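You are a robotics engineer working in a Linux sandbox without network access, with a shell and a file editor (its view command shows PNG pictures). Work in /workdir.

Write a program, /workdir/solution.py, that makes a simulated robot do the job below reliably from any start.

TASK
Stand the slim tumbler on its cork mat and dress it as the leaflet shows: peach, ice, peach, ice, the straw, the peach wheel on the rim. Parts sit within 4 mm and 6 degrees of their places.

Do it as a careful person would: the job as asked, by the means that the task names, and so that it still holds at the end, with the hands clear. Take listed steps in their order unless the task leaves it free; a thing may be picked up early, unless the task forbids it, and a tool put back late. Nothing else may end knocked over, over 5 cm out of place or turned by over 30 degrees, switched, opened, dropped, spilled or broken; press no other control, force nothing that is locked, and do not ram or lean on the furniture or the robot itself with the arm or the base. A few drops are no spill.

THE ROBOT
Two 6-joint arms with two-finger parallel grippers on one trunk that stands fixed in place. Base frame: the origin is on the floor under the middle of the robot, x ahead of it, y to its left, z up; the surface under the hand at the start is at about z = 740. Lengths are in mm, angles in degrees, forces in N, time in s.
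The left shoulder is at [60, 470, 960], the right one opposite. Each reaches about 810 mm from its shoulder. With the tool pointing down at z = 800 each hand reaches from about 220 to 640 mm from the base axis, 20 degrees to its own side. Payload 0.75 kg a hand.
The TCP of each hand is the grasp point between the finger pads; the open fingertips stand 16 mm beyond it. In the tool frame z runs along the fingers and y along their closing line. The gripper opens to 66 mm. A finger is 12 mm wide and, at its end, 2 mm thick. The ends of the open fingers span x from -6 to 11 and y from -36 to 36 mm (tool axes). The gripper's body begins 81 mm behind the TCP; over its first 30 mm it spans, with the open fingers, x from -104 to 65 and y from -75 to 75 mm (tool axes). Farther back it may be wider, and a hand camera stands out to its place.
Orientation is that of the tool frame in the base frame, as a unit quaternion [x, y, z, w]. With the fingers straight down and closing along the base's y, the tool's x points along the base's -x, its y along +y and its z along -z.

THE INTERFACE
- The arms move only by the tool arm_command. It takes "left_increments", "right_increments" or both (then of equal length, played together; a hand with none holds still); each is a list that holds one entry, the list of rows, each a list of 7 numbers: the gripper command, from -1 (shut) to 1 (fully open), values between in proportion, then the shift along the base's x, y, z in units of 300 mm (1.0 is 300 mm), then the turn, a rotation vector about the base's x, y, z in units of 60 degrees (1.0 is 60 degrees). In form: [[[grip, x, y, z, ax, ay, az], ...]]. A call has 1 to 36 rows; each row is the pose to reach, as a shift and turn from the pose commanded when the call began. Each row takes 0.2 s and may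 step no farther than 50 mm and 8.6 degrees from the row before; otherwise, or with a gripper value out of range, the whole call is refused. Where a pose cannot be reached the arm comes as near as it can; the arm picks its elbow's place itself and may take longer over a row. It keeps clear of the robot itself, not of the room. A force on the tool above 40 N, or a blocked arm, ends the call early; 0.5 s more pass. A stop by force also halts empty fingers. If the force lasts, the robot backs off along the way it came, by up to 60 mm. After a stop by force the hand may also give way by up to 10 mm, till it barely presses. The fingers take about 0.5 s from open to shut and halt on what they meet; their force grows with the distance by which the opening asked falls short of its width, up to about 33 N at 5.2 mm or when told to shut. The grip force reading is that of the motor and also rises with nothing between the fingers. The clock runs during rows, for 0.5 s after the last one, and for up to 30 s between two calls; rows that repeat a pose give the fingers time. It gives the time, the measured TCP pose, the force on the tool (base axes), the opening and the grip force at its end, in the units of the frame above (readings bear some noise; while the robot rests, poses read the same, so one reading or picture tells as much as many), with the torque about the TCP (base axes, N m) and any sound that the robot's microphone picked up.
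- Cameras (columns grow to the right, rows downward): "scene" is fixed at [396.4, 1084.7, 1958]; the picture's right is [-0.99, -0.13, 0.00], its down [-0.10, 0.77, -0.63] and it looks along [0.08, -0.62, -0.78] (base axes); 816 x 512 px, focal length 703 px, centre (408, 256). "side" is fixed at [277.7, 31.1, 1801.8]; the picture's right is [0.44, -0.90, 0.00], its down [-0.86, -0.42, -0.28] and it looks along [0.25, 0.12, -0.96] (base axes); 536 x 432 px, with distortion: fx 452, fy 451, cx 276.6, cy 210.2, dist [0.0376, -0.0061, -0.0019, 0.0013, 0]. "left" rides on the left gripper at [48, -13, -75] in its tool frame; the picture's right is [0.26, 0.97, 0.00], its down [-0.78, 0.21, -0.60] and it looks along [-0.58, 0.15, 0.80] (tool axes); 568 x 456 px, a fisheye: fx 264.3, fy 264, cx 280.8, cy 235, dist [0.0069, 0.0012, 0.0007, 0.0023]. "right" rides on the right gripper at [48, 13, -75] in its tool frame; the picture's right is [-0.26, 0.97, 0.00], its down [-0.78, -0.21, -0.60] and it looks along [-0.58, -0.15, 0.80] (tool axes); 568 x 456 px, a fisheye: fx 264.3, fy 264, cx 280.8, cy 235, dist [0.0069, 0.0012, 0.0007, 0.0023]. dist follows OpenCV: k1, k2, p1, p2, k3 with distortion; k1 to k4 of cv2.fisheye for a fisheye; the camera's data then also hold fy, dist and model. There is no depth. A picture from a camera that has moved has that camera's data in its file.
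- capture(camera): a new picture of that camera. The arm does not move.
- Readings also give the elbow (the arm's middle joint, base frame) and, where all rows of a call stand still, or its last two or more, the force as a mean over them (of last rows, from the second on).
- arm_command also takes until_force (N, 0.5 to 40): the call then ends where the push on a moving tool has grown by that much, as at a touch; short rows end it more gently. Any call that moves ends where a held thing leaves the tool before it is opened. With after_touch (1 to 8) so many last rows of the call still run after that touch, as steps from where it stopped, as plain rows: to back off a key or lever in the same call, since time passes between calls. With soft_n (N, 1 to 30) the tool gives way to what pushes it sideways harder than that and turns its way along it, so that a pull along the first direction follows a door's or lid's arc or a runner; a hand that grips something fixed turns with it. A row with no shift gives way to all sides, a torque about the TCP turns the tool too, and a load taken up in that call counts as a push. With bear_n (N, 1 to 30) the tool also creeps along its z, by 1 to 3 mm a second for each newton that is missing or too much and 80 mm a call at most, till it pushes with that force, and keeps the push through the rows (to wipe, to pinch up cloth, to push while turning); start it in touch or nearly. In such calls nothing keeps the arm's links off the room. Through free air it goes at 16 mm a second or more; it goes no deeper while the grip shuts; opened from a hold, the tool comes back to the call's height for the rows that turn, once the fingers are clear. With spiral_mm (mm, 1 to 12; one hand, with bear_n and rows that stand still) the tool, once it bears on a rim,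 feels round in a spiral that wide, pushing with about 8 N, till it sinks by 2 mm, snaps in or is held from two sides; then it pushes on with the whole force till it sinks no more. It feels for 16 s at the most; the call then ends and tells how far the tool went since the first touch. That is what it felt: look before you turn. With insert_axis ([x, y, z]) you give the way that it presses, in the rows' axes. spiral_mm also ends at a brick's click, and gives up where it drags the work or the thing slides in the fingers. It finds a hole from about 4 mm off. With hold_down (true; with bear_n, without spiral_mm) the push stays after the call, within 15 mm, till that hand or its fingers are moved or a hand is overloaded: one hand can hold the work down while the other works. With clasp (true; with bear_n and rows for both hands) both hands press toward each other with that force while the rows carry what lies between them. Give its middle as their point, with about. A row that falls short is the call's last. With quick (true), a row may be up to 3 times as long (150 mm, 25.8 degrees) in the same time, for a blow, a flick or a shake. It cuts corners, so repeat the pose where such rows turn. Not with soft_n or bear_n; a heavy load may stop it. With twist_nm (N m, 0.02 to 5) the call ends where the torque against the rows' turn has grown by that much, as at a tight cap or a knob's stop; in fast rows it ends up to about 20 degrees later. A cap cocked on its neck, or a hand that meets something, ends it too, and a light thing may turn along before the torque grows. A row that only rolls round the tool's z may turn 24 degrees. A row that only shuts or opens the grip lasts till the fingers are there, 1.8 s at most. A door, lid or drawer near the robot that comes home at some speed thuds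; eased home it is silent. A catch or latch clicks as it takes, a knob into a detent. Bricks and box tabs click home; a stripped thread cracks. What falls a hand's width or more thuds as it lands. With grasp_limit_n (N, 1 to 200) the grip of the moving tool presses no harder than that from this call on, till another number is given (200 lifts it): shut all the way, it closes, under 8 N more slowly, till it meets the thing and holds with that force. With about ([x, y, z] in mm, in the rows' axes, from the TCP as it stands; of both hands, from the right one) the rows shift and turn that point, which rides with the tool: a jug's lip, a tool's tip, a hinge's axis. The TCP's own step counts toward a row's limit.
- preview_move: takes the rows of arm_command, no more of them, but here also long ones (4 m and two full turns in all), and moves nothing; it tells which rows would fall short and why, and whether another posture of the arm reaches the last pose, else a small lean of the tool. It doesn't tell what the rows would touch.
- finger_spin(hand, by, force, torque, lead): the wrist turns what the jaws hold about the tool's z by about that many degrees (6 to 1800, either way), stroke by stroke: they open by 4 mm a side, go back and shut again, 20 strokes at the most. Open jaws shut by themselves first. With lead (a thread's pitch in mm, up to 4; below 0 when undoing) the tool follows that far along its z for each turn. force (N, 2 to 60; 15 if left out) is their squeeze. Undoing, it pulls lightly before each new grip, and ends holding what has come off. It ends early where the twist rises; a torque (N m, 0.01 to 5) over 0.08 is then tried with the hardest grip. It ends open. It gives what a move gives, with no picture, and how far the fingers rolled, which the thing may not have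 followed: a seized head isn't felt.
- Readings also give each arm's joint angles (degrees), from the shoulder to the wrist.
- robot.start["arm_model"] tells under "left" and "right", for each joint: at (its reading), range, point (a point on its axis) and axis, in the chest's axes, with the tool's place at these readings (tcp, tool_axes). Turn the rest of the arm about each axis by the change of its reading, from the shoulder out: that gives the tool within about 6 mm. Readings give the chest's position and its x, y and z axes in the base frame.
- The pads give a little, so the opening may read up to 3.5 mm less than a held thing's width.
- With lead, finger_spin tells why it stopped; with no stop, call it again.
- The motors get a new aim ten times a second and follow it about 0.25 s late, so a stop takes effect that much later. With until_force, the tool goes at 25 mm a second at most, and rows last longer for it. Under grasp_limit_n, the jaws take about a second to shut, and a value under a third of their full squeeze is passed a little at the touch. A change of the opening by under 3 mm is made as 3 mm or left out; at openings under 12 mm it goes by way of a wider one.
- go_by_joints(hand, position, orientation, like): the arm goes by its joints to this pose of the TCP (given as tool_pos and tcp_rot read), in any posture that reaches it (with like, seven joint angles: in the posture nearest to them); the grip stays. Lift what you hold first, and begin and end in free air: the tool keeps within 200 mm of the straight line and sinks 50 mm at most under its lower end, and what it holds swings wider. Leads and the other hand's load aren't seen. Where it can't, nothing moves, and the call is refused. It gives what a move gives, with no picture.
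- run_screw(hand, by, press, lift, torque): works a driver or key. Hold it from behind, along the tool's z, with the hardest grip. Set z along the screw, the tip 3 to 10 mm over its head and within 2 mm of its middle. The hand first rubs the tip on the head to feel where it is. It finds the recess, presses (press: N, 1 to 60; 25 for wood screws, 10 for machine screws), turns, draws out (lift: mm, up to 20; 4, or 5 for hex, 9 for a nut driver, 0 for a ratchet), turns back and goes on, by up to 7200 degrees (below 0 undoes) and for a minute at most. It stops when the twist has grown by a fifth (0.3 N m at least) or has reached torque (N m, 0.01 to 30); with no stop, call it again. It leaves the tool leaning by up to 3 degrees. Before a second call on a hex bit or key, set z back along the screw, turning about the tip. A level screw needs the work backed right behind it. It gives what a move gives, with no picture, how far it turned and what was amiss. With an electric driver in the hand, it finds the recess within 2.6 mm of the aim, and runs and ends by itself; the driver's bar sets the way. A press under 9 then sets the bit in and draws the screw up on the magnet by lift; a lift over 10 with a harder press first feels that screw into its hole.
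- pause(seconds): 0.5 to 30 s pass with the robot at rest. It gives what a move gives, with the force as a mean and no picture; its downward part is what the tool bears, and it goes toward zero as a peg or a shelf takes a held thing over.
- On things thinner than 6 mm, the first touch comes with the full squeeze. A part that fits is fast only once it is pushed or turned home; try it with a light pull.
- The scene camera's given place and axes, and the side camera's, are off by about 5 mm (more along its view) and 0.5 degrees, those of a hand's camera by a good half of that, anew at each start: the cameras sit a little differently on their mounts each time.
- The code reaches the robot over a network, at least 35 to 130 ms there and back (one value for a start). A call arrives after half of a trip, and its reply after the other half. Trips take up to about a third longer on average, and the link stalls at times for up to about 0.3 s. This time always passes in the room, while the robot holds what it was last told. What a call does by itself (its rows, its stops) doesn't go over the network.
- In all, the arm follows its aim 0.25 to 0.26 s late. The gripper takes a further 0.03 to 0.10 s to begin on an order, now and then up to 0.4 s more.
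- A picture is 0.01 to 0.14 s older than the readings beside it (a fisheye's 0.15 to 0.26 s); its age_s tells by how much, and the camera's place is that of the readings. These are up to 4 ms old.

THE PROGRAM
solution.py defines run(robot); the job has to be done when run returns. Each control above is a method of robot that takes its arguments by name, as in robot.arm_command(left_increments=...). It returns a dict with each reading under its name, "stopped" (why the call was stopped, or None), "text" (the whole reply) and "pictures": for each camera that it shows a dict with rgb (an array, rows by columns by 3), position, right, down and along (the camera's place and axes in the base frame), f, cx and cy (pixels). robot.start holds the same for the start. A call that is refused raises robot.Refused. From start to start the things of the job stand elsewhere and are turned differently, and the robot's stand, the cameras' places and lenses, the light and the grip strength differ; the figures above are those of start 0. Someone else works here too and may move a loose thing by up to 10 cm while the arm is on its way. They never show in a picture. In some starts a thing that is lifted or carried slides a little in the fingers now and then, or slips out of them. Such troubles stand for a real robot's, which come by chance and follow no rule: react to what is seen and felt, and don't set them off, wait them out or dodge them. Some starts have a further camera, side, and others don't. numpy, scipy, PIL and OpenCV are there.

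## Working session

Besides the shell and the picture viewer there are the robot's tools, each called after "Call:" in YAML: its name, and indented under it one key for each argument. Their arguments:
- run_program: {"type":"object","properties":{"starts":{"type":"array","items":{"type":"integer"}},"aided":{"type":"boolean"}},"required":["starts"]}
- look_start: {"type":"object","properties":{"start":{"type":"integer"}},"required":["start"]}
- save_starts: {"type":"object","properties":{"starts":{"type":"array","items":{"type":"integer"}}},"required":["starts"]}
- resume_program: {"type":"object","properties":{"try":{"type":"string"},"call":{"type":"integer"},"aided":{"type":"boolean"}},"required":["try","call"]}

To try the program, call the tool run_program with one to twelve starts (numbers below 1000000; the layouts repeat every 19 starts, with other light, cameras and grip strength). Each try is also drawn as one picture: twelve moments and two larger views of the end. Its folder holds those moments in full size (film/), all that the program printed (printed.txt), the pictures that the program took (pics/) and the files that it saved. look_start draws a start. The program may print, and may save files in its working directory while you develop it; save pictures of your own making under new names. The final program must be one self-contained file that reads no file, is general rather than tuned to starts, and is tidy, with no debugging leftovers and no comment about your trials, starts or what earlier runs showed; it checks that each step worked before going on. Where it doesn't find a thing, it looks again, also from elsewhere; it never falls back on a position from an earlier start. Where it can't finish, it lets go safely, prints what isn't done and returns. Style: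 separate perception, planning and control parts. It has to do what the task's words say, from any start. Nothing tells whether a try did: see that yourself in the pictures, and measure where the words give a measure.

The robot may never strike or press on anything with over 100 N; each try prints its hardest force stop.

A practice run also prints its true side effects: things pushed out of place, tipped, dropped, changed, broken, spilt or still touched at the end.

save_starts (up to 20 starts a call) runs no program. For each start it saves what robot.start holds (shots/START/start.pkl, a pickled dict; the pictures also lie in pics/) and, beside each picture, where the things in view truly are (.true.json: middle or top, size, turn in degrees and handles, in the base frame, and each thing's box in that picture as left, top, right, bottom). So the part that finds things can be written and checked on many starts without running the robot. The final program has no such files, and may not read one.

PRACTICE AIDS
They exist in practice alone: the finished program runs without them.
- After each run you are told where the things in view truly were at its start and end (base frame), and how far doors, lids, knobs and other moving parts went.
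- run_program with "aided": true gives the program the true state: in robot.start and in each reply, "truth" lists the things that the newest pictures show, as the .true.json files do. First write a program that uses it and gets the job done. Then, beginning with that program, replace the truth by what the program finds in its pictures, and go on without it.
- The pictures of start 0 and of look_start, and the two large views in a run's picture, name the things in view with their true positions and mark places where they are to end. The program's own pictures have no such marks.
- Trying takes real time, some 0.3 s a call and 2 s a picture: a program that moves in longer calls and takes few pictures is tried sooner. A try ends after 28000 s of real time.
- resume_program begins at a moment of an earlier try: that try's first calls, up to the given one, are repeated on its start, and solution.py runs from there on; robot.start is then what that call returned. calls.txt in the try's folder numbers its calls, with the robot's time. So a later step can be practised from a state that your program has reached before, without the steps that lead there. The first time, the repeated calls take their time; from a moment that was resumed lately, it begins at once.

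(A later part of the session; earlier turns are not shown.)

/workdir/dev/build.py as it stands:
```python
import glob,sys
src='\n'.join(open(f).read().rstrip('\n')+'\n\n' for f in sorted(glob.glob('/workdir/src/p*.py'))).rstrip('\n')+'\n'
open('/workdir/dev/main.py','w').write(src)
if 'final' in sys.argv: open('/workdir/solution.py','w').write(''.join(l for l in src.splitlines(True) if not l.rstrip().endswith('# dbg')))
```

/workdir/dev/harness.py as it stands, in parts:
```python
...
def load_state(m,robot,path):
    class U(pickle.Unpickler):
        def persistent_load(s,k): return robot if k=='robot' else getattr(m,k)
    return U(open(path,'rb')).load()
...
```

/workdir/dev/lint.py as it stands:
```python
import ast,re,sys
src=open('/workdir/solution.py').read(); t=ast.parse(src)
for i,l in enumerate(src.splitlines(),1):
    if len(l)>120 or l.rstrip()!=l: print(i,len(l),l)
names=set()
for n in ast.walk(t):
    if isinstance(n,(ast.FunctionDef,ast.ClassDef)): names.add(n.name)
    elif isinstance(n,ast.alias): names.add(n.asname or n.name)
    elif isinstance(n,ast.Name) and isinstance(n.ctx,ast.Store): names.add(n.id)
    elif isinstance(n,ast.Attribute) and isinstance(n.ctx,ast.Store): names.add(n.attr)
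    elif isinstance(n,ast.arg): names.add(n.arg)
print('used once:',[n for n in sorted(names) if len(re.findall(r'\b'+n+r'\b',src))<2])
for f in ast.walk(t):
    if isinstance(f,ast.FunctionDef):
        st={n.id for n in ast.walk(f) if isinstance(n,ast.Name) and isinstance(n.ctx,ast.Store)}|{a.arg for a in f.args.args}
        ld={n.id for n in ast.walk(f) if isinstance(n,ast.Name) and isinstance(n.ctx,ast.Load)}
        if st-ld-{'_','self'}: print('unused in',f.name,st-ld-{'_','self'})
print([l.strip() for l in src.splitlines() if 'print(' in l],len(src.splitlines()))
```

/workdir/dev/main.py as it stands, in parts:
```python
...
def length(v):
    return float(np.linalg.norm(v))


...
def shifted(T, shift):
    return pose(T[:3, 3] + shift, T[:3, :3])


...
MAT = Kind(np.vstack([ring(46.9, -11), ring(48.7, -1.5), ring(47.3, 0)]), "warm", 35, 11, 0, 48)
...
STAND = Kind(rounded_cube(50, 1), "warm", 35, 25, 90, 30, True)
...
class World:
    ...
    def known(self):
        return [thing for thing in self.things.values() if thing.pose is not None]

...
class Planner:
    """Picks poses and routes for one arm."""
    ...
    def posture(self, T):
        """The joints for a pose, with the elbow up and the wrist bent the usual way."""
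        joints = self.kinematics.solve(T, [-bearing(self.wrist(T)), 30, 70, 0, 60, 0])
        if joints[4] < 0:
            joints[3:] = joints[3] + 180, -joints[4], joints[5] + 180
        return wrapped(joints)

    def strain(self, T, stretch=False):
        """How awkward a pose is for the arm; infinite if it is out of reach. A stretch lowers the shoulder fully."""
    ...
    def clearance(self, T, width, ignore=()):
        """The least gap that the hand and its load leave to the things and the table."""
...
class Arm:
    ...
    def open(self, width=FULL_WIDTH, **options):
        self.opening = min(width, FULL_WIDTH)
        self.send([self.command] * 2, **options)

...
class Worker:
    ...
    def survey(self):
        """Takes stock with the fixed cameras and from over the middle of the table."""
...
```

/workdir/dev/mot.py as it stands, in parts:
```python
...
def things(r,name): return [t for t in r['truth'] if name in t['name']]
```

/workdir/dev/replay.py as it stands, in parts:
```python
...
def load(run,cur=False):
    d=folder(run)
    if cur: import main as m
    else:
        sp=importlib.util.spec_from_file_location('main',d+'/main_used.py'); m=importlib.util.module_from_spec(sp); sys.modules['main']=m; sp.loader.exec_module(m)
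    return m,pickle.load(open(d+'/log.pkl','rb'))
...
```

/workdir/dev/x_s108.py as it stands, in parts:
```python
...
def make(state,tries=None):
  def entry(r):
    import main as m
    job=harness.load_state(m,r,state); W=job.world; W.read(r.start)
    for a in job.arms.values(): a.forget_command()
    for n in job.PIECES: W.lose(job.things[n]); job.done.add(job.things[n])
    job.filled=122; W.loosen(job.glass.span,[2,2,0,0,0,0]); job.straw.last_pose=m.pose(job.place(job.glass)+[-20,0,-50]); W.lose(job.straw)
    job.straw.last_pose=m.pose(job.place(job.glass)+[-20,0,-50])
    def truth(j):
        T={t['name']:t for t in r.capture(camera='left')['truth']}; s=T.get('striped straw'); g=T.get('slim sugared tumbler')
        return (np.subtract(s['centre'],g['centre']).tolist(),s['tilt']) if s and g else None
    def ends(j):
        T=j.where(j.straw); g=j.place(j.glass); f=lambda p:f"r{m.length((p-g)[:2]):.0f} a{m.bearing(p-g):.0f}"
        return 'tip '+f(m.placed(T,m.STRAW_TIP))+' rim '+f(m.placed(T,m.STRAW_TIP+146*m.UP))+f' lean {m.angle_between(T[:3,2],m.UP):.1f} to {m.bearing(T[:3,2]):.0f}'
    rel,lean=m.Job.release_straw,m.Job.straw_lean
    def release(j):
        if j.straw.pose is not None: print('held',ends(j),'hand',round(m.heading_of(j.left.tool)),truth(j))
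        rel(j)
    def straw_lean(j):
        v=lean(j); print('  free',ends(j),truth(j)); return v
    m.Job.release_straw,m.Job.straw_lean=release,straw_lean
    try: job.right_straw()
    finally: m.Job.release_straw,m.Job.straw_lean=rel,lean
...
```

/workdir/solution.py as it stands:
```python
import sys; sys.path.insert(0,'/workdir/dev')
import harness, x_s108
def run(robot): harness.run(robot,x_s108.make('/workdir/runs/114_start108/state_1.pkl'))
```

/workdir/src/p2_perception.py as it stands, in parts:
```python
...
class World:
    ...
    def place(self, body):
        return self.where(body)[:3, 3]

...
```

Call:
resume_program:
  try: "113_start108"
  call: 429
  aided: true

```text
start 108: the program ran to its end; ended at 918 s after 299 calls; force stops 0; side effects: none; picture: runs/115_start108/film.png
truly, at the start (base frame, mm): rimmed cork mat middle [545.0, 230.0, 745.0], turned -102.0 degrees; slim sugared tumbler middle [650.0, 373.0, 820.0], turned -78.0 degrees; peach piece middle [421.0, 115.0, 764.0], turned -111.0 degrees; ice block middle [672.0, 588.0, 760.0], turned -81.0 degrees; peach piece middle [438.0, 50.0, 764.0], turned -131.0 degrees; ice block middle [672.0, 529.0, 760.0], turned -95.0 degrees; peach wheel middle [384.0, 13.0, 786.0], turned -123.0 degrees; striped straw middle [499.0, -150.0, 841.0], turned -106.0 degrees; wooden straw stand middle [497.0, -148.0, 765.0], turned -106.0 degrees; garnish board middle [412.0, 55.0, 761.0], turned -123.0 degrees; steel ice pan middle [674.0, 560.0, 746.0], turned -89.0 degrees
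truly, at the end (base frame, mm): rimmed cork mat middle [545.0, 230.0, 745.0], turned -102.0 degrees; slim sugared tumbler middle [543.0, 230.0, 825.0], turned -94.0 degrees; peach piece middle [545.0, 233.0, 833.0], turned -97.0 degrees; ice block middle [547.0, 235.0, 863.0], turned -109.0 degrees; peach piece middle [536.0, 234.0, 773.0], turned 151.0 degrees; ice block middle [549.0, 229.0, 802.0], turned -112.0 degrees; peach wheel middle [384.0, 13.0, 786.0], turned -123.0 degrees; striped straw middle [531.0, 220.0, 852.0], turned -87.0 degrees; garnish board middle [412.0, 55.0, 761.0], turned -123.0 degrees; wooden straw stand middle [497.0, -147.0, 765.0], turned -106.0 degrees; peach cube middle [349.0, -548.0, 753.0], turned -105.0 degrees; cocktail cherry middle [396.0, -561.0, 753.0], turned -78.0 degrees; square fruit dish middle [366.0, -579.0, 746.0], turned -105.0 degrees; peach cube middle [384.0, -609.0, 753.0], turned -87.0 degrees; leaflet middle [867.0, 157.0, 873.0], turned -105.0 degrees; steel ice pan middle [674.0, 560.0, 746.0], turned -89.0 degrees
  free tip r22 a-96 rim r23 a-162 lean 9.7 to 143 ([-15.0, -12.0, 28.0], 10)
held tip r23 a-89 rim r23 a-160 lean 10.3 to 146 hand -48 ([-13.0, -13.0, 29.0], 11)
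  free tip r23 a-86 rim r23 a-168 lean 11.7 to 143 ([-13.0, -11.0, 27.0], 12)
held tip r22 a-89 rim r24 a-168 lean 11.6 to 145 hand -48 ([-13.0, -12.0, 28.0], 12)
  free tip r23 a-82 rim r22 a-167 lean 11.9 to 144 ([-13.0, -12.0, 27.0], 12)
held tip r23 a-85 rim r24 a-166 lean 11.9 to 147 hand -48 ([-12.0, -12.0, 28.0], 13)
  free tip r23 a-80 rim r22 a-168 lean 12.3 to 145 ([-12.0, -11.0, 27.0], 13)
held tip r23 a-78 rim r24 a-168 lean 12.9 to 148 hand -48 ([-12.0, -11.0, 27.0], 13)
  free tip r23 a-78 rim r22 a-167 lean 12.5 to 147 ([-12.0, -11.0, 27.0], 13)
held tip r21 a-80 rim r24 a-170 lean 12.8 to 148 hand -48 ([-12.0, -11.0, 27.0], 13)
  free tip r23 a-80 rim r22 a-169 lean 12.6 to 144 ([-12.0, -11.0, 27.0], 13)
held tip r23 a-75 rim r22 a-167 lean 12.9 to 148 hand -48 ([-12.0, -10.0, 27.0], 13)
  free tip r23 a-82 rim r22 a-171 lean 12.5 to 143 ([-12.0, -10.0, 27.0], 13)
held tip r22 a-81 rim r24 a-171 lean 13.0 to 146 hand -48 ([-12.0, -11.0, 27.0], 13)
  free tip r23 a-82 rim r22 a-171 lean 12.5 to 143 ([-12.0, -11.0, 27.0], 13)
held tip r23 a-80 rim r23 a-168 lean 12.7 to 146 hand -48 ([-12.0, -11.0, 28.0], 13)
calls 299 pics 72 cpu 32
```

```bash
cd /workdir; cp dev/final_113.py solution.py; grep -v "prime" runs/115_start108/dbg.txt | head -32 | cut -c1-130; ls runs/115_start108
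```

```text
[2] straw in glass 0.29 9.7 [-14.9 -12.8 -52.4]
[4] lean 9.7 0.78
[7]   end left 1 0.75 0.6 3.4
[10]   end left 1 0.25 0.2 2.7
[14]   end left 1 0.25 0.2 2.3
[20]   end left 1 -0.25 -0.2 2.0
[24] pinch 5.85 5.6 0.8
[33] pinch 5.8 5.6 1.3
[40] took straw off [ 0.2 -0.1  0.6] width 5.6
[42] load straw 0.32
[51] straw in glass 0.26 11.7 [-13.8 -11.4 -53. ]
[53]   end left 1 1.25 0.4 1.8
[53] lean 11.7 0.54
[56]   end left 1 -0.25 -0.2 3.5
[61]   end left 1 0.75 0.6 2.7
[66]   end left 1 0.25 0.2 2.3
[70]   end left 1 -0.25 -0.2 2.0
[74] pinch 5.85 5.6 1.5
[74] took straw off [0.3 0.3 0.8] width 5.6
[75] load straw 0.3
[81] straw in glass 0.26 12.1 [-13.1 -11.3 -53.1]
[83]   end left 1 -3.25 -1.1 1.7
[83] lean 11.9 0.54
[86]   end left 1 -0.25 -0.2 3.6
[89]   end left 1 0.25 0.2 2.7
[94]   end left 1 -0.25 -0.2 2.3
[101]   end left 1 -0.25 -0.2 2.0
[105] pinch 5.85 5.6 1.0
[107] took straw off [-0.8  1.  -0.8] width 5.6
[108] load straw 0.29
[114] straw in glass 0.26 12.6 [-12.9 -10.8 -53.3]
[116]   end left 1 1.0 0.3 2.1
calls.txt
dbg.txt
film
film.png
log.pkl
main_used.py
pics
printed.txt
solution.py
```

```bash
cd /workdir/dev; cat replay.py | head -40; cat > r108.py <<'EOF'
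import sys,pickle,numpy as np
sys.path.insert(0,'/workdir/dev'); import main as m, harness, x_s108
st,log=pickle.load(open('/workdir/runs/115_start108/log.pkl','rb'))
class R:
    start=st; k=0
    class Refused(Exception): pass
    def __getattr__(s,n):
        def call(**kw):
            name,_,rep=log[s.k]; s.k+=1; assert name==n,(s.k,name,n); return rep
        return call
m.print=lambda *a,**k:None
ch=m.Planner.choose
def choose(p,options,width,ignore=(),rise=60.):
    try: return ch(p,options,width,ignore,rise)
    except m.Trouble:
        for o in options:
            T=o[1]; gaps={t.name:round(p.clearance(T,width,[u for u in p.world.known() if u is not t]),1) for t in p.world.known()}
            print(round(o[0],1),round(o[2]),T[:3,3].round(),'strain',np.round([p.strain(T),p.strain(m.shifted(T,rise*m.UP))],1),p.posture(T).round(),{k:float(v) for k,v in gaps.items() if v<15})
        raise harness.Stop
m.Planner.choose=choose
try: x_s108.make('/workdir/runs/114_start108/state_1.pkl')(R())
except harness.Stop: pass
EOF
python r108.py 2>&1 | cut -c1-190
```

```text
"""replay.py RUN [cur] : replays a run; import and use play(run) for snapshots"""
import sys; sys.path.insert(0,'/workdir/dev')
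import importlib.util, pickle, copy, glob, numpy as np, traceback
class End(BaseException): pass
class Robot:
    class Refused(Exception): pass
    def __init__(s,start,log): s.start,s.log,s.k=start,log,0; s.truth=start.get('truth')
    def __getattr__(s,name):
        def call(**kw):
            if s.k>=len(s.log): raise End
            n,k0,rep=s.log[s.k]
            while name=='capture' and n!='capture':
                if not isinstance(rep,tuple): s.world.read(rep); s.last=rep
                s.k+=1
                if s.k>=len(s.log): raise End
                n,k0,rep=s.log[s.k]
            if name!='capture' and n=='capture': return dict(s.last,stopped=None)
            if k0.get('camera')!=kw.get('camera'): print('DIVERGED at',s.k,n,name); raise End
            if name!='capture': s.last=rep
            s.k+=1
            if isinstance(rep,tuple): raise s.Refused(rep[1])
            if name=='capture': s.truth=rep.get('truth')
            return rep
        return call
def folder(run):
    a=str(run).split('/'); return glob.glob(f'/workdir/runs/{int(a[0]):03d}_'+(f'start{a[1]}' if len(a)>1 else '*'))[0]
def load(run,cur=False):
    d=folder(run)
    if cur: import main as m
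    else:
        sp=importlib.util.spec_from_file_location('main',d+'/main_used.py'); m=importlib.util.module_from_spec(sp); sys.modules['main']=m; sp.loader.exec_module(m)
    return m,pickle.load(open(d+'/log.pkl','rb'))
def play(run,cur=False,quiet=True,hook=None):
    """returns list of dict(k,pic,before,after,seen,truth) for each observe"""
    m,(st,log)=load(run,cur); r=Robot(st,log); S=[]
    m.print=(lambda *a,**k:None) if quiet else (lambda *a,**k:print(f'[{r.k}]',*a,**k))
    orig=m.World.observe
    def cp(w): return copy.deepcopy(w,{id(t.kind):t.kind for t in w.things.values()})
    def obs(w,pic,things,*a,**kw):
        b=cp(w); seen=orig(w,pic,things,*a,**kw); p=copy.copy(pic); p.channels={}
  free tip r22 a-96 rim r23 a-162 lean 9.7 to 143 ([-15.0, -12.0, 28.0], 10)
2.0 -108 [542. 218. 953.] strain [2.8 5.5] [ 17.  40.  55.  30.  86. -94.] {'mat': 11.3, 'glass': 0.0, 'stand': 0.0}
1.7 -98 [541. 218. 953.] strain [0.9 1. ] [ 17.  35.  63.  31.  78. -87.] {'mat': 11.3, 'glass': 0.0, 'stand': 0.0}
1.3 -88 [540. 218. 953.] strain [0.6 0.5] [ 18.  31.  70.  30.  70. -79.] {'mat': 11.3, 'glass': 0.0, 'stand': 0.0}
2.1 -78 [540. 218. 953.] strain [0.3 0.2] [ 18.  28.  76.  29.  63. -70.] {'mat': 11.3, 'glass': 0.0, 'stand': 0.0}
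3.8 -68 [539. 218. 953.] strain [0. 0.] [ 20.  25.  81.  27.  56. -60.] {'mat': 11.3, 'glass': 0.0, 'stand': 0.0}
5.5 -58 [539. 218. 953.] strain [0. 0.] [ 21.  23.  85.  23.  50. -48.] {'mat': 11.3, 'glass': 0.0, 'stand': 0.0}
7.1 -48 [538. 217. 953.] strain [0. 0.] [ 23.  21.  87.  17.  45. -34.] {'mat': 11.3, 'glass': 0.0, 'stand': 0.0}
9.5 -38 [538. 217. 953.] strain [0. 0.] [ 26.  20.  89.  10.  42. -18.] {'mat': 11.3, 'glass': 0.0, 'stand': 0.0}
11.8 -28 [537. 216. 953.] strain [0. 0.] [28. 19. 90.  0. 41. -0.] {'mat': 11.3, 'glass': 0.0, 'stand': 0.0}
13.9 -18 [538. 215. 953.] strain [0. 0.] [30. 21. 86. -7. 46. 16.] {'mat': 11.3, 'glass': 0.0, 'stand': 0.0}
12.2 -8 [538. 215. 953.] strain [0. 0.] [ 32.  22.  84. -14.  49.  31.] {'mat': 11.3, 'glass': 0.0, 'stand': 0.0}
10.5 2 [538. 214. 953.] strain [0. 0.] [ 34.  24.  82. -19.  53.  44.] {'mat': 11.3, 'glass': 0.0, 'stand': 0.0}
8.9 12 [538. 214. 953.] strain [0. 0.] [ 35.  26.  78. -23.  59.  56.] {'mat': 11.3, 'glass': 0.0, 'stand': 0.0}
```

```bash
cd /workdir/dev; python - <<'EOF'
import sys,pickle,numpy as np
sys.path.insert(0,'/workdir/dev'); import main as m, harness
job=harness.load_state(m,None,'/workdir/runs/114_start108/state_1.pkl')
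print({t.name:job.place(t).round() for t in job.world.known()})
EOF
head -20 ../runs/114_start108/dbg.txt | cut -c1-140; sed -n 1,106p ../src/p3_eyes.py; grep -n "^STAND" -A2 ../src/p2_perception.py
```

```text
{'mat': array([550., 235., 751.]), 'glass': array([548., 237., 905.]), 'board': array([418.,  60., 750.]), 'pan': array([677., 567., 752.]), 'stand': array([530., 228., 765.]), 'peach 2': array([426., 119., 764.]), 'wheel': array([390.,  18., 786.])}
[23] took glass off [ 0.9 -0.7 -0.4] width 57.6
[45] glass offset [-0.7  0.7 -0.3]
[62] took peach 1 off [-0.1  0.3  0.1] width 27.2
[80] released peach 1 36.5 37.2
[83] in glass peach 1 0.68 (array([   5.9,    0.4, -131.3]), -44)
class Eyes:
    """Takes pictures and keeps the world up to date with them."""
    SURE, LIKELY = 0.42, 0.28       # the least scores of a find

    def __init__(self, robot, world):
        self.robot, self.world = robot, world
        self.picture, self.calibrated = None, set()
        self.last_inside, self.stripes = None, None

    def capture(self, camera):
        data = self.robot.capture(camera=camera)["pictures"][camera]
        self.picture = self.world.develop(camera, data)
        if camera in SIDES and camera not in self.calibrated and self.world.calibrate_mount(self.picture):
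            self.calibrated.add(camera)
        return self.picture

    def look(self, camera, picture=None):
        """Measures the known things in a new picture, the large ones first. Returns which of them it shows."""
        self.picture = picture or self.capture(camera)
        things = [thing for thing in self.world.known()
                  if thing.kind is not ICE or length(self.world.place(thing) - self.picture.eye) < 300]
        seen = defaultdict(lambda: None, self.world.observe(self.picture, things))
        straw = self.world.things["straw"]
        if straw.holder is not None and camera in SIDES and seen[straw] is not False:
            self.track_straw(straw)
        return seen

    def spot(self, thing, area=WORK_AREA, ground=TABLE, least=SURE):
        """Searches the last picture for a thing and, if it is there, takes it into the world."""
        world, picture, kind = self.world, self.picture, thing.kind
        hidden = world.hidden(picture, thing)
        taken = [world.place(other) for other in world.known() if other.kind.channel == kind.channel]
        for score, T in candidates(picture, kind, ground + kind.height, area, hidden):
            if (score > least and all(length(T[:2, 3] - place[:2]) > 20 for place in taken)
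                    and self.is_real(kind, T[:3, 3], hidden)):
                ray = T[:3, 3] - picture.eye
                T = shifted(T, ray * (world.ground(T[:3, 3]) + kind.height - T[2, 3]) / ray[2])
                tilt = 1.5 if kind is ICE else 0.3
                world.put(thing, T, [25, 25, 0.5, tilt, tilt, 8 if kind.period else 0])
                if world.measure(picture, thing, search=False):
                    return True
                thing.pose = None
        return False

    def is_real(self, kind, point, hidden):
        """A stray piece has bare table round it, unlike the leaflet's drawings or the grain of the mat."""
        world, picture = self.world, self.picture
        if kind not in (PEACH, ICE) or world.ground(point) != TABLE:
            return True
        bases = np.zeros_like(hidden)
        for base in world.known():
            if base.kind in (MAT, BOARD, PAN):
                picture.cover(bases, placed(base.pose, base.kind.shape), 3)
        uv = picture.pixels(point * [1, 1, 0] + ring(2 * kind.radius, TABLE))
        seen = nearest(hidden | bases | picture.region(point + 1.3 * kind.shape, 2), uv) == 0
        bare = seen & nearest((picture.channel("warm") < 25) & ~picture.clipped, uv)
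        print("real?", point, round(seen.mean(), 2), round(bare.mean(), 2))  # dbg
        return bare.mean() > max(0.3, 0.87 * seen.mean()) and not nearest(bases, picture.pixels(point))

    def spot_at(self, thing, T, spreads):
        """Searches the last picture for a thing near a pose."""
        self.world.put(thing, T, spreads)
        if not self.world.measure(self.picture, thing):
            thing.pose = None
        return thing.pose is not None

    def spot_slid(self, load):
        """Searches the last picture for a held thing that has slid down or swivelled between the pads."""
        world, held = self.world, load.pose
        down = -UP @ world.tool(load.holder)[:3, :3]
        for slide in (0, 12, 24, 36) if load.kind is GLASS else (0,):
            world.put(load, shifted(held, slide * down), np.zeros(6), load.holder)
            world.loosen(load.span, [5, 0.5, 8, 2, 8, 2], load.pose[:3, 3] - PAD)
            if world.measure(self.picture, load):
                print("slid?", load.name, slide, round(load.fit.support, 2), twist_between(held, load.pose))  # dbg
                return True
        print("slid?", load.name, False)  # dbg
        load.pose = held
        return False

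    def spot_in_glass(self, piece, depth):
        """Finds the piece that is new in the last picture, which looks down into the glass.

        Returns its pose from the middle of the rim, or None.
        """
        picture, rim, kind = self.picture, self.world.place(self.world.things["glass"]), piece.kind
        marks = ring(GLASS_BORE, -120, 8)
        if self.last_inside is not None:
            earlier, earlier_rim = self.last_inside
            picture.compare(earlier, rim + marks, earlier_rim + marks)
        if kind is ICE:
            kind = replace(kind, channel="change", level=35)
        hidden = picture.blind | 1 - picture.region(rim + ring(GLASS_BORE - 1, -18), 0)
        score, T = best_turn(picture, kind, rim - depth * UP, [4, 4, 1.5, 6, 6, 8], hidden)
        print("in glass", piece.name, round(score, 2), T is not None and (T[:3, 3] - rim, round(wrapped(bearing(T[:3, 0]), 90))))  # dbg
        if score < (0.12 if piece.kind is ICE else 0.38):
            return None
        region = picture.region(placed(T, kind.shape), 0) > 0
        if self.last_inside is not None and picture.channel("change")[region].mean() < 24:
            return None     # ice over a peach looks like a peach
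        self.note_inside()
        return shifted(T, -rim)

    def note_inside(self):
        """Keeps the last picture, which looks down into the glass, to tell a new piece by."""
        self.last_inside = self.picture, self.world.place(self.world.things["glass"])
42:STAND = Kind(rounded_cube(50, 1), "warm", 35, 25, 90, 30, True)
43-PEACH = Kind(rounded_cube(PEACH_SIDE, 2.2), "yellow", 70, 14.4, 90, 17, True)
44-ICE = Kind(rounded_cube(ICE_SIDE, 6), "rough", 60, 17.5, 90, 19, True, lumps=0.5)
```

```bash
cd /workdir; python - <<'EOF'
import glob,json,numpy as np
d='runs/113_start108'
fs=sorted(glob.glob(d+'/pics/*.json'),key=lambda f:int(f.split('/')[-1].split('_')[0]))
for f in fs:
    n=int(f.split('/')[-1].split('_')[0]); j=json.load(open(f))
    if (262<n<310 or 405<n<520): 
        r=np.array(j['right']); print(n,f.split('_')[-1][:-5],np.round(j['position']),round(np.degrees(np.arctan2(r[1],r[0]))),end=' | ')
EOF
echo; grep -n "def observe" -A42 src/p2_perception.py
```

```text
267 left [ 545.  231. 1019.] 166 | 271 right [ 450.  -52. 1006.] 163 | 273 right [ 352.    0. 1053.] 135 | 275 right [ 452.  -59. 1012.] 162 | 277 right [269.  77. 998.] 107 | 280 right [ 386. -198. 1122.] 113 | 282 right [ 287. -280. 1100.] 113 | 284 right [ 431. -286.  856.] 152 | 294 right [ 424. -274.  844.] 151 | 301 right [ 434. -251.  836.] 151 | 307 right [ 442. -230.  828.] 151 | 406 left [ 466.  242. 1012.] 74 | 409 left [ 466.  243. 1000.] 73 | 411 left [465. 242. 993.] 74 | 413 left [466. 242. 987.] 74 | 415 left [516. 290. 987.] 22 | 422 left [514. 293. 979.] 22 | 427 left [ 537.  250. 1016.] 167 | 429 left [ 528.  224. 1020.] 165 | 431 left [ 409.  328. 1035.] 52 | 441 left [ 426.  306. 1006.] 51 | 445 left [438. 296. 990.] 51 | 450 left [449. 286. 970.] 51 | 459 left [451.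 284. 971.] 51 | 465 left [ 561.  243. 1013.] 168 | 467 left [ 527.  241. 1020.] 167 | 469 left [ 411.  331. 1036.] 53 | 474 left [ 427.  306. 1006.] 51 | 482 left [438. 297. 992.] 51 | 488 left [449. 286. 972.] 51 | 509 left [449. 287. 972.] 51 | 515 left [ 562.  241. 1014.] 168 | 517 left [ 529.  247. 1020.] 168 | 519 left [ 411.  331. 1034.] 52 | 
582:    def observe(self, picture, things):
583-        """Measures the things. If several large ones are missing at once, it tries whether the arm was misjudged."""
584-        def count(seen, verdict):
585-            return sum(seen[thing] is verdict for thing in large)
586-
587-        large = [thing for thing in things if thing.kind in (MAT, BOARD, PAN, STAND)]
588-        before = self.snapshot()
589-        seen = self.measure_all(picture, things)
590-        if picture.camera in SIDES and count(seen, False) > 1:
591-            arm, after = self.arms[picture.camera], self.snapshot()
592-            self.restore(*before)
593-            self.forget(arm.span, ArmModel.SPREADS)
594-            arm.errors[:] = 0
595-            large.sort(key=lambda thing: length(self.place(thing) - picture.eye))
596-            anew = self.measure_all(picture, large + [thing for thing in things if thing not in large])
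597-            print("arm misjudged?", picture.camera, count(seen, True), count(anew, True))  # dbg
598-            if count(anew, True) > count(seen, True) + 1:
599-                return anew
600-            self.restore(*after)
601-            picture.pose = self.where(self.cameras[picture.camera])
602-        return seen
603-
604-    def measure_all(self, picture, things):
605-        """Measures the things in turn. A large correction is refined in a second pass."""
606-        prior, before = self.cov.copy(), self.where(self.cameras[picture.camera])
607-        seen = {thing: self.measure(picture, thing) for thing in things}
608-        if length(twist_between(before, picture.pose)[3:]) > 0.8:
609-            self.cov = prior
610-            for thing in sorted(things, key=lambda thing: not seen[thing]):
611-                seen[thing] = self.measure(picture, thing, search=not seen[thing])
612-        return seen
613-
614-    def measure_foot(self, picture):
615-        """Measures the glass by where its foot hides the mat."""
616-        glass, mat = self.things["glass"], self.things["mat"]
617-        on_mat = cv2.erode(picture.region(placed(mat.pose, MAT.shape), 0), np.ones((9, 9)))
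618-        core = picture.region(placed(self.where(glass), np.vstack([ring(25, 22 - GLASS_HEIGHT), ring(25, 0)])), 0)
619-        return self.measure(picture, glass, picture.blind | 1 - on_mat | core, part=FOOT)
620-
621-    def calibrate_mount(self, picture):
622-        """Finds how a hand's camera sits from where it shows the fingertips."""
623-        side = picture.camera
624-        width = self.arms[side].width
```

```bash
cd /workdir; ls shots | wc -l; ls shots | sort -n | tr '\n' ' '; sed -n 16,50p src/p2_perception.py; ls shots/$(ls shots | head -1) shots/$(ls shots | head -1)/pics
```

```text
19
0 1 2 3 4 5 6 7 8 9 10 11 12 13 14 15 16 17 18     """What a thing looks like: a convex shape that stands out in one colour channel."""
    shape: np.ndarray
    channel: str
    level: float            # the channel's usual step at the outline
    height: float = 0.0     # of its origin over what it stands on
    period: float = 0.0     # the turn about its z after which it looks the same; 0 if round
    radius: float = 0.0     # of the blob that it makes, seen from above
    tall: bool = False      # whether it may hide other things
    share: float = 1.0      # the part of the outline that shows in the channel
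    lumps: float = 0.1      # how far the true outline strays from the shape
    faint: float = 0.35     # the contrast under which the thing is taken to be missing
    bulk: np.ndarray = None     # points all over it, where the shape alone won't do

    def __post_init__(self):
        self.bulk = self.shape if self.bulk is None else self.bulk


MAT = Kind(np.vstack([ring(46.9, -11), ring(48.7, -1.5), ring(47.3, 0)]), "warm", 35, 11, 0, 48)
GLASS = Kind(np.vstack([ring(r, z) for r, z in [(29.6, -18.2), (30, -2.2), (29.4, -0.6), (27.8, 0)]]),
             "salmon", 27, GLASS_HEIGHT, 0, 29, True, faint=0.17,
             bulk=np.vstack([ring(GLASS_RADIUS, z, 24) for z in np.linspace(-GLASS_HEIGHT, 0, 9)]))
FOOT = Kind(np.vstack([ring(GLASS_RADIUS, z - GLASS_HEIGHT) for z in (0, 35)]), "cool", 35)  # the glass's, on the mat
BOARD = Kind(np.vstack([rounded_rectangle(169.3, 109.3, 3, z) for z in (-10, 0)]), "warm", 35, 10, 180, 66)
PAN = Kind(np.vstack([rounded_rectangle(142, 91.5, 12, -0.7), rounded_rectangle(120, 70, 11, -12)]),
           "warm", 25, 12, 180, 55)
PAN_FLOOR = rounded_rectangle(120, 70, 10, -10)
STAND = Kind(rounded_cube(50, 1), "warm", 35, 25, 90, 30, True)
PEACH = Kind(rounded_cube(PEACH_SIDE, 2.2), "yellow", 70, 14.4, 90, 17, True)
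ICE = Kind(rounded_cube(ICE_SIDE, 6), "rough", 60, 17.5, 90, 19, True, lumps=0.5)
WHEEL = Kind(np.vstack([ring(WHEEL_RADIUS, s * WHEEL_THICKNESS / 2)[:, [0, 2, 1]] for s in (-1, 1)]),
             "yellow", 70, 36, 180, 17, True)
STRAW = Kind(np.vstack([ring(STRAW_RADIUS, s * STRAW_LENGTH / 2, 12) for s in (-1, 1)]), "pink", 55, 101, 0, 3, True,
             share=0.5, bulk=np.vstack([ring(STRAW_RADIUS, z * STRAW_LENGTH, 4) for z in np.linspace(-0.5, 0.5, 39)]))
STRAW_END = replace(STRAW, shape=np.vstack([ring(STRAW_RADIUS, STRAW_LENGTH / 2 - z, 12) for z in (0, 65)]))

shots/0:
pics
start.pkl

shots/0/pics:
000_left.json
000_left.png
000_left.true.json
000_right.json
000_right.png
000_right.true.json
000_scene.json
000_scene.png
000_scene.true.json
000_side.json
000_side.png
000_side.true.json
```

Call:
save_starts:
  starts: [108,13,32,51,70,89,101,82,61,106,107,109,110,111,112,113,114,115,116,117]

```text
shots/108: start.pkl, pics/000_scene.true.json, pics/000_right.true.json, pics/000_left.true.json, pics/000_side.true.json
shots/13: start.pkl, pics/000_scene.true.json, pics/000_right.true.json, pics/000_left.true.json, pics/000_side.true.json
shots/32: start.pkl, pics/000_scene.true.json, pics/000_right.true.json, pics/000_left.true.json, pics/000_side.true.json
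shots/51: start.pkl, pics/000_scene.true.json, pics/000_right.true.json, pics/000_left.true.json, pics/000_side.true.json
shots/70: start.pkl, pics/000_scene.true.json, pics/000_right.true.json, pics/000_left.true.json, pics/000_side.true.json
shots/89: start.pkl, pics/000_scene.true.json, pics/000_right.true.json, pics/000_left.true.json, pics/000_side.true.json
shots/101: start.pkl, pics/000_scene.true.json, pics/000_right.true.json, pics/000_left.true.json, pics/000_side.true.json
shots/82: start.pkl, pics/000_scene.true.json, pics/000_right.true.json, pics/000_left.true.json, pics/000_side.true.json
shots/61: start.pkl, pics/000_scene.true.json, pics/000_right.true.json, pics/000_left.true.json, pics/000_side.true.json
shots/106: start.pkl, pics/000_scene.true.json, pics/000_right.true.json, pics/000_left.true.json, pics/000_side.true.json
shots/107: start.pkl, pics/000_scene.true.json, pics/000_right.true.json, pics/000_left.true.json, pics/000_side.true.json
shots/109: start.pkl, pics/000_scene.true.json, pics/000_right.true.json, pics/000_left.true.json, pics/000_side.true.json
shots/110: start.pkl, pics/000_scene.true.json, pics/000_right.true.json, pics/000_left.true.json, pics/000_side.true.json
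shots/111: start.pkl, pics/000_scene.true.json, pics/000_right.true.json, pics/000_left.true.json, pics/000_side.true.json
shots/112: start.pkl, pics/000_scene.true.json, pics/000_right.true.json, pics/000_left.true.json, pics/000_side.true.json
shots/113: start.pkl, pics/000_scene.true.json, pics/000_right.true.json, pics/000_left.true.json, pics/000_side.true.json
shots/114: start.pkl, pics/000_scene.true.json, pics/000_right.true.json, pics/000_left.true.json, pics/000_side.true.json
shots/115: start.pkl, pics/000_scene.true.json, pics/000_right.true.json, pics/000_left.true.json, pics/000_side.true.json
shots/116: start.pkl, pics/000_scene.true.json, pics/000_right.true.json, pics/000_left.true.json, pics/000_side.true.json
shots/117: start.pkl, pics/000_scene.true.json, pics/000_right.true.json, pics/000_left.true.json, pics/000_side.true.json
```

```bash
cd /workdir/dev; cat > surv.py <<'EOF'
"""the fixed cameras' part of the survey on all saved starts, against the truth"""
import sys,glob,json,pickle,numpy as np
from multiprocessing import Pool
sys.path.insert(0,'/workdir/dev'); import main as m
m.print=lambda *a,**k:None
N={'glass':'slim sugared tumbler','mat':'rimmed cork mat','board':'garnish board','pan':'steel ice pan','stand':'wooden straw stand'}
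def one(d):
    class R: start=pickle.load(open(d+'/start.pkl','rb'))
    T={}
    for f in glob.glob(d+'/pics/*.true.json'):
        j=json.load(open(f)); j=j if isinstance(j,list) else j.get('things',j)
        for t in j: T[t['name']]=np.array(t.get('centre',t.get('middle')))
    job=m.Job(R()); job.park=job.view=lambda *a,**k:None; job.survey(); o=[]
    for n,tn in N.items():
        t=job.things[n]
        if t.pose is None: o.append(n+':none')
        elif tn not in T: o.append(f'{n}:?{job.place(t)[:2].round()}')
        elif m.length((job.place(t)-T[tn])[:2])>30: o.append(f'{n}:GHOST{job.place(t)[:2].round()} true{T[tn][:2]}')
    return d.split('/')[-1],list(R.start['pictures']),o
if __name__=='__main__':
    with Pool(4) as P: res=P.map(one,sorted(glob.glob('/workdir/shots/*'),key=lambda d:int(d.split('/')[-1])))
    for s,c,o in res:
        if o: print(s,'side' in c,*o)
    print(len(res),'starts')
EOF
python surv.py
```

```text
0 True pan:?[659. 473.] stand:?[605. -88.]
2 True stand:?[ 639. -131.]
3 True pan:?[611. 516.]
8 True pan:?[676. 545.]
10 True stand:GHOST[558. 232.] true[ 539. -102.]
13 True pan:?[675. 574.]
14 True pan:?[581. 581.] stand:GHOST[576. 275.] true[ 523. -190.]
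15 True pan:?[633. 520.]
16 True pan:?[630. 593.]
32 True pan:?[674. 554.] stand:none
51 True pan:?[673. 553.]
70 True pan:?[676. 560.]
82 True pan:?[595. 586.]
89 True pan:?[683. 565.]
101 True pan:?[590. 586.]
107 True pan:?[703. 561.]
108 True stand:GHOST[530. 227.] true[ 497. -148.]
110 True stand:none
111 True pan:?[638. 589.]
113 True pan:?[568. 608.]
115 True pan:?[616. 576.]
38 starts
```

```bash
cd /workdir; cat > dev/e116.py <<'EOF'
import sys; sys.path.insert(0,'dev'); from ed import *
sub(p3,'''        """A stray piece has bare table round it, unlike the leaflet's drawings or the grain of the mat."""
        world, picture = self.world, self.picture
''','''        """Rules out look-alikes.

        The stand is off the mat, whose cork has its colour. A stray piece has bare table round it,
        unlike the leaflet's drawings or the grain of the mat.
        """
        world, picture, mat = self.world, self.picture, self.world.things["mat"]
        if kind is STAND:
            return mat.pose is not None and length((point - world.place(mat))[:2]) > MAT.radius + STAND.radius
''')
EOF
python dev/e116.py && python dev/build.py && (cd dev; python surv.py | grep -v "^[0-9]* True pan:?[^:]*$"); sed -i "s/    job.filled=122;/    W.lose(job.things['stand']); job.filled=122;/" dev/x_s108.py; cat > solution.py <<'EOF'
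import sys; sys.path.insert(0,'/workdir/dev')
import harness, x_s108
def run(robot): harness.run(robot,x_s108.make('/workdir/runs/114_start108/state_1.pkl'))
EOF
```

```text
0 True pan:?[659. 473.] stand:?[605. -88.]
2 True stand:?[ 639. -131.]
32 True pan:?[674. 554.] stand:none
101 True pan:?[590. 586.] stand:none
110 True stand:none
38 starts
```

Call:
resume_program:
  try: "113_start108"
  call: 429
  aided: true

```text
start 108: the program ran to its end; ended at 643 s after 64 calls; force stops 0; side effects: none; picture: runs/117_start108/film.png
truly, at the start (base frame, mm): rimmed cork mat middle [545.0, 230.0, 745.0], turned -102.0 degrees; slim sugared tumbler middle [650.0, 373.0, 820.0], turned -78.0 degrees; peach piece middle [421.0, 115.0, 764.0], turned -111.0 degrees; ice block middle [672.0, 588.0, 760.0], turned -81.0 degrees; peach piece middle [438.0, 50.0, 764.0], turned -131.0 degrees; ice block middle [672.0, 529.0, 760.0], turned -95.0 degrees; peach wheel middle [384.0, 13.0, 786.0], turned -123.0 degrees; striped straw middle [499.0, -150.0, 841.0], turned -106.0 degrees; wooden straw stand middle [497.0, -148.0, 765.0], turned -106.0 degrees; garnish board middle [412.0, 55.0, 761.0], turned -123.0 degrees; steel ice pan middle [674.0, 560.0, 746.0], turned -89.0 degrees
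truly, at the end (base frame, mm): rimmed cork mat middle [545.0, 230.0, 745.0], turned -102.0 degrees; slim sugared tumbler middle [544.0, 230.0, 825.0], turned -95.0 degrees; peach piece middle [543.0, 232.0, 833.0], turned -99.0 degrees; ice block middle [541.0, 235.0, 863.0], turned -111.0 degrees; peach piece middle [537.0, 234.0, 773.0], turned 151.0 degrees; ice block middle [550.0, 227.0, 802.0], turned -114.0 degrees; peach wheel middle [384.0, 13.0, 786.0], turned -123.0 degrees; striped straw middle [536.0, 213.0, 854.0], turned -124.0 degrees; garnish board middle [412.0, 55.0, 761.0], turned -123.0 degrees; wooden straw stand middle [497.0, -147.0, 765.0], turned -106.0 degrees; leaflet middle [867.0, 157.0, 873.0], turned -105.0 degrees; peach cube middle [349.0, -548.0, 753.0], turned -105.0 degrees; cocktail cherry middle [396.0, -561.0, 753.0], turned -78.0 degrees; steel ice pan middle [674.0, 560.0, 746.0], turned -89.0 degrees; square fruit dish middle [366.0, -579.0, 746.0], turned -105.0 degrees; peach cube middle [384.0, -609.0, 753.0], turned -87.0 degrees
  free tip r21 a-92 rim r23 a-162 lean 10.0 to 147 ([-15.0, -12.0, 28.0], 10)
held tip r23 a-106 rim r20 a-112 lean 1.3 to 111 hand -87 ([-8.0, -17.0, 30.0], 1)
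  free tip r20 a-108 rim r21 a-118 lean 1.5 to 173 ([-8.0, -17.0, 29.0], 1)
  free tip r19 a-110 rim r18 a-117 lean 1.1 to 122 ([-8.0, -17.0, 29.0], 1)
calls 64 pics 17 cpu 9
```

```bash
cd /workdir; python dev/build.py final && python dev/lint.py; awk 'length>120' solution.py | wc -l; diff dev/final_113.py solution.py; cp solution.py dev/final_118.py; mkdir -p dev/bak118; cp src/* dev/bak118/
```

```text
used once: ['__post_init__']
['print("Not done: the straw does not stand upright.")', 'print("Not done: the glass is not in the middle of its mat.")', 'print(f"Trying again, as {trouble}.")', 'print("Not done:", ", ".join(title for title, _ in steps[index:]))'] 2074
0
903,904c903,910
<         """A stray piece has bare table round it, unlike the leaflet's drawings or the grain of the mat."""
<         world, picture = self.world, self.picture
---
>         """Rules out look-alikes.
> 
>         The stand is off the mat, whose cork has its colour. A stray piece has bare table round it,
>         unlike the leaflet's drawings or the grain of the mat.
>         """
>         world, picture, mat = self.world, self.picture, self.world.things["mat"]
>         if kind is STAND:
>             return mat.pose is not None and length((point - world.place(mat))[:2]) > MAT.radius + STAND.radius
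```

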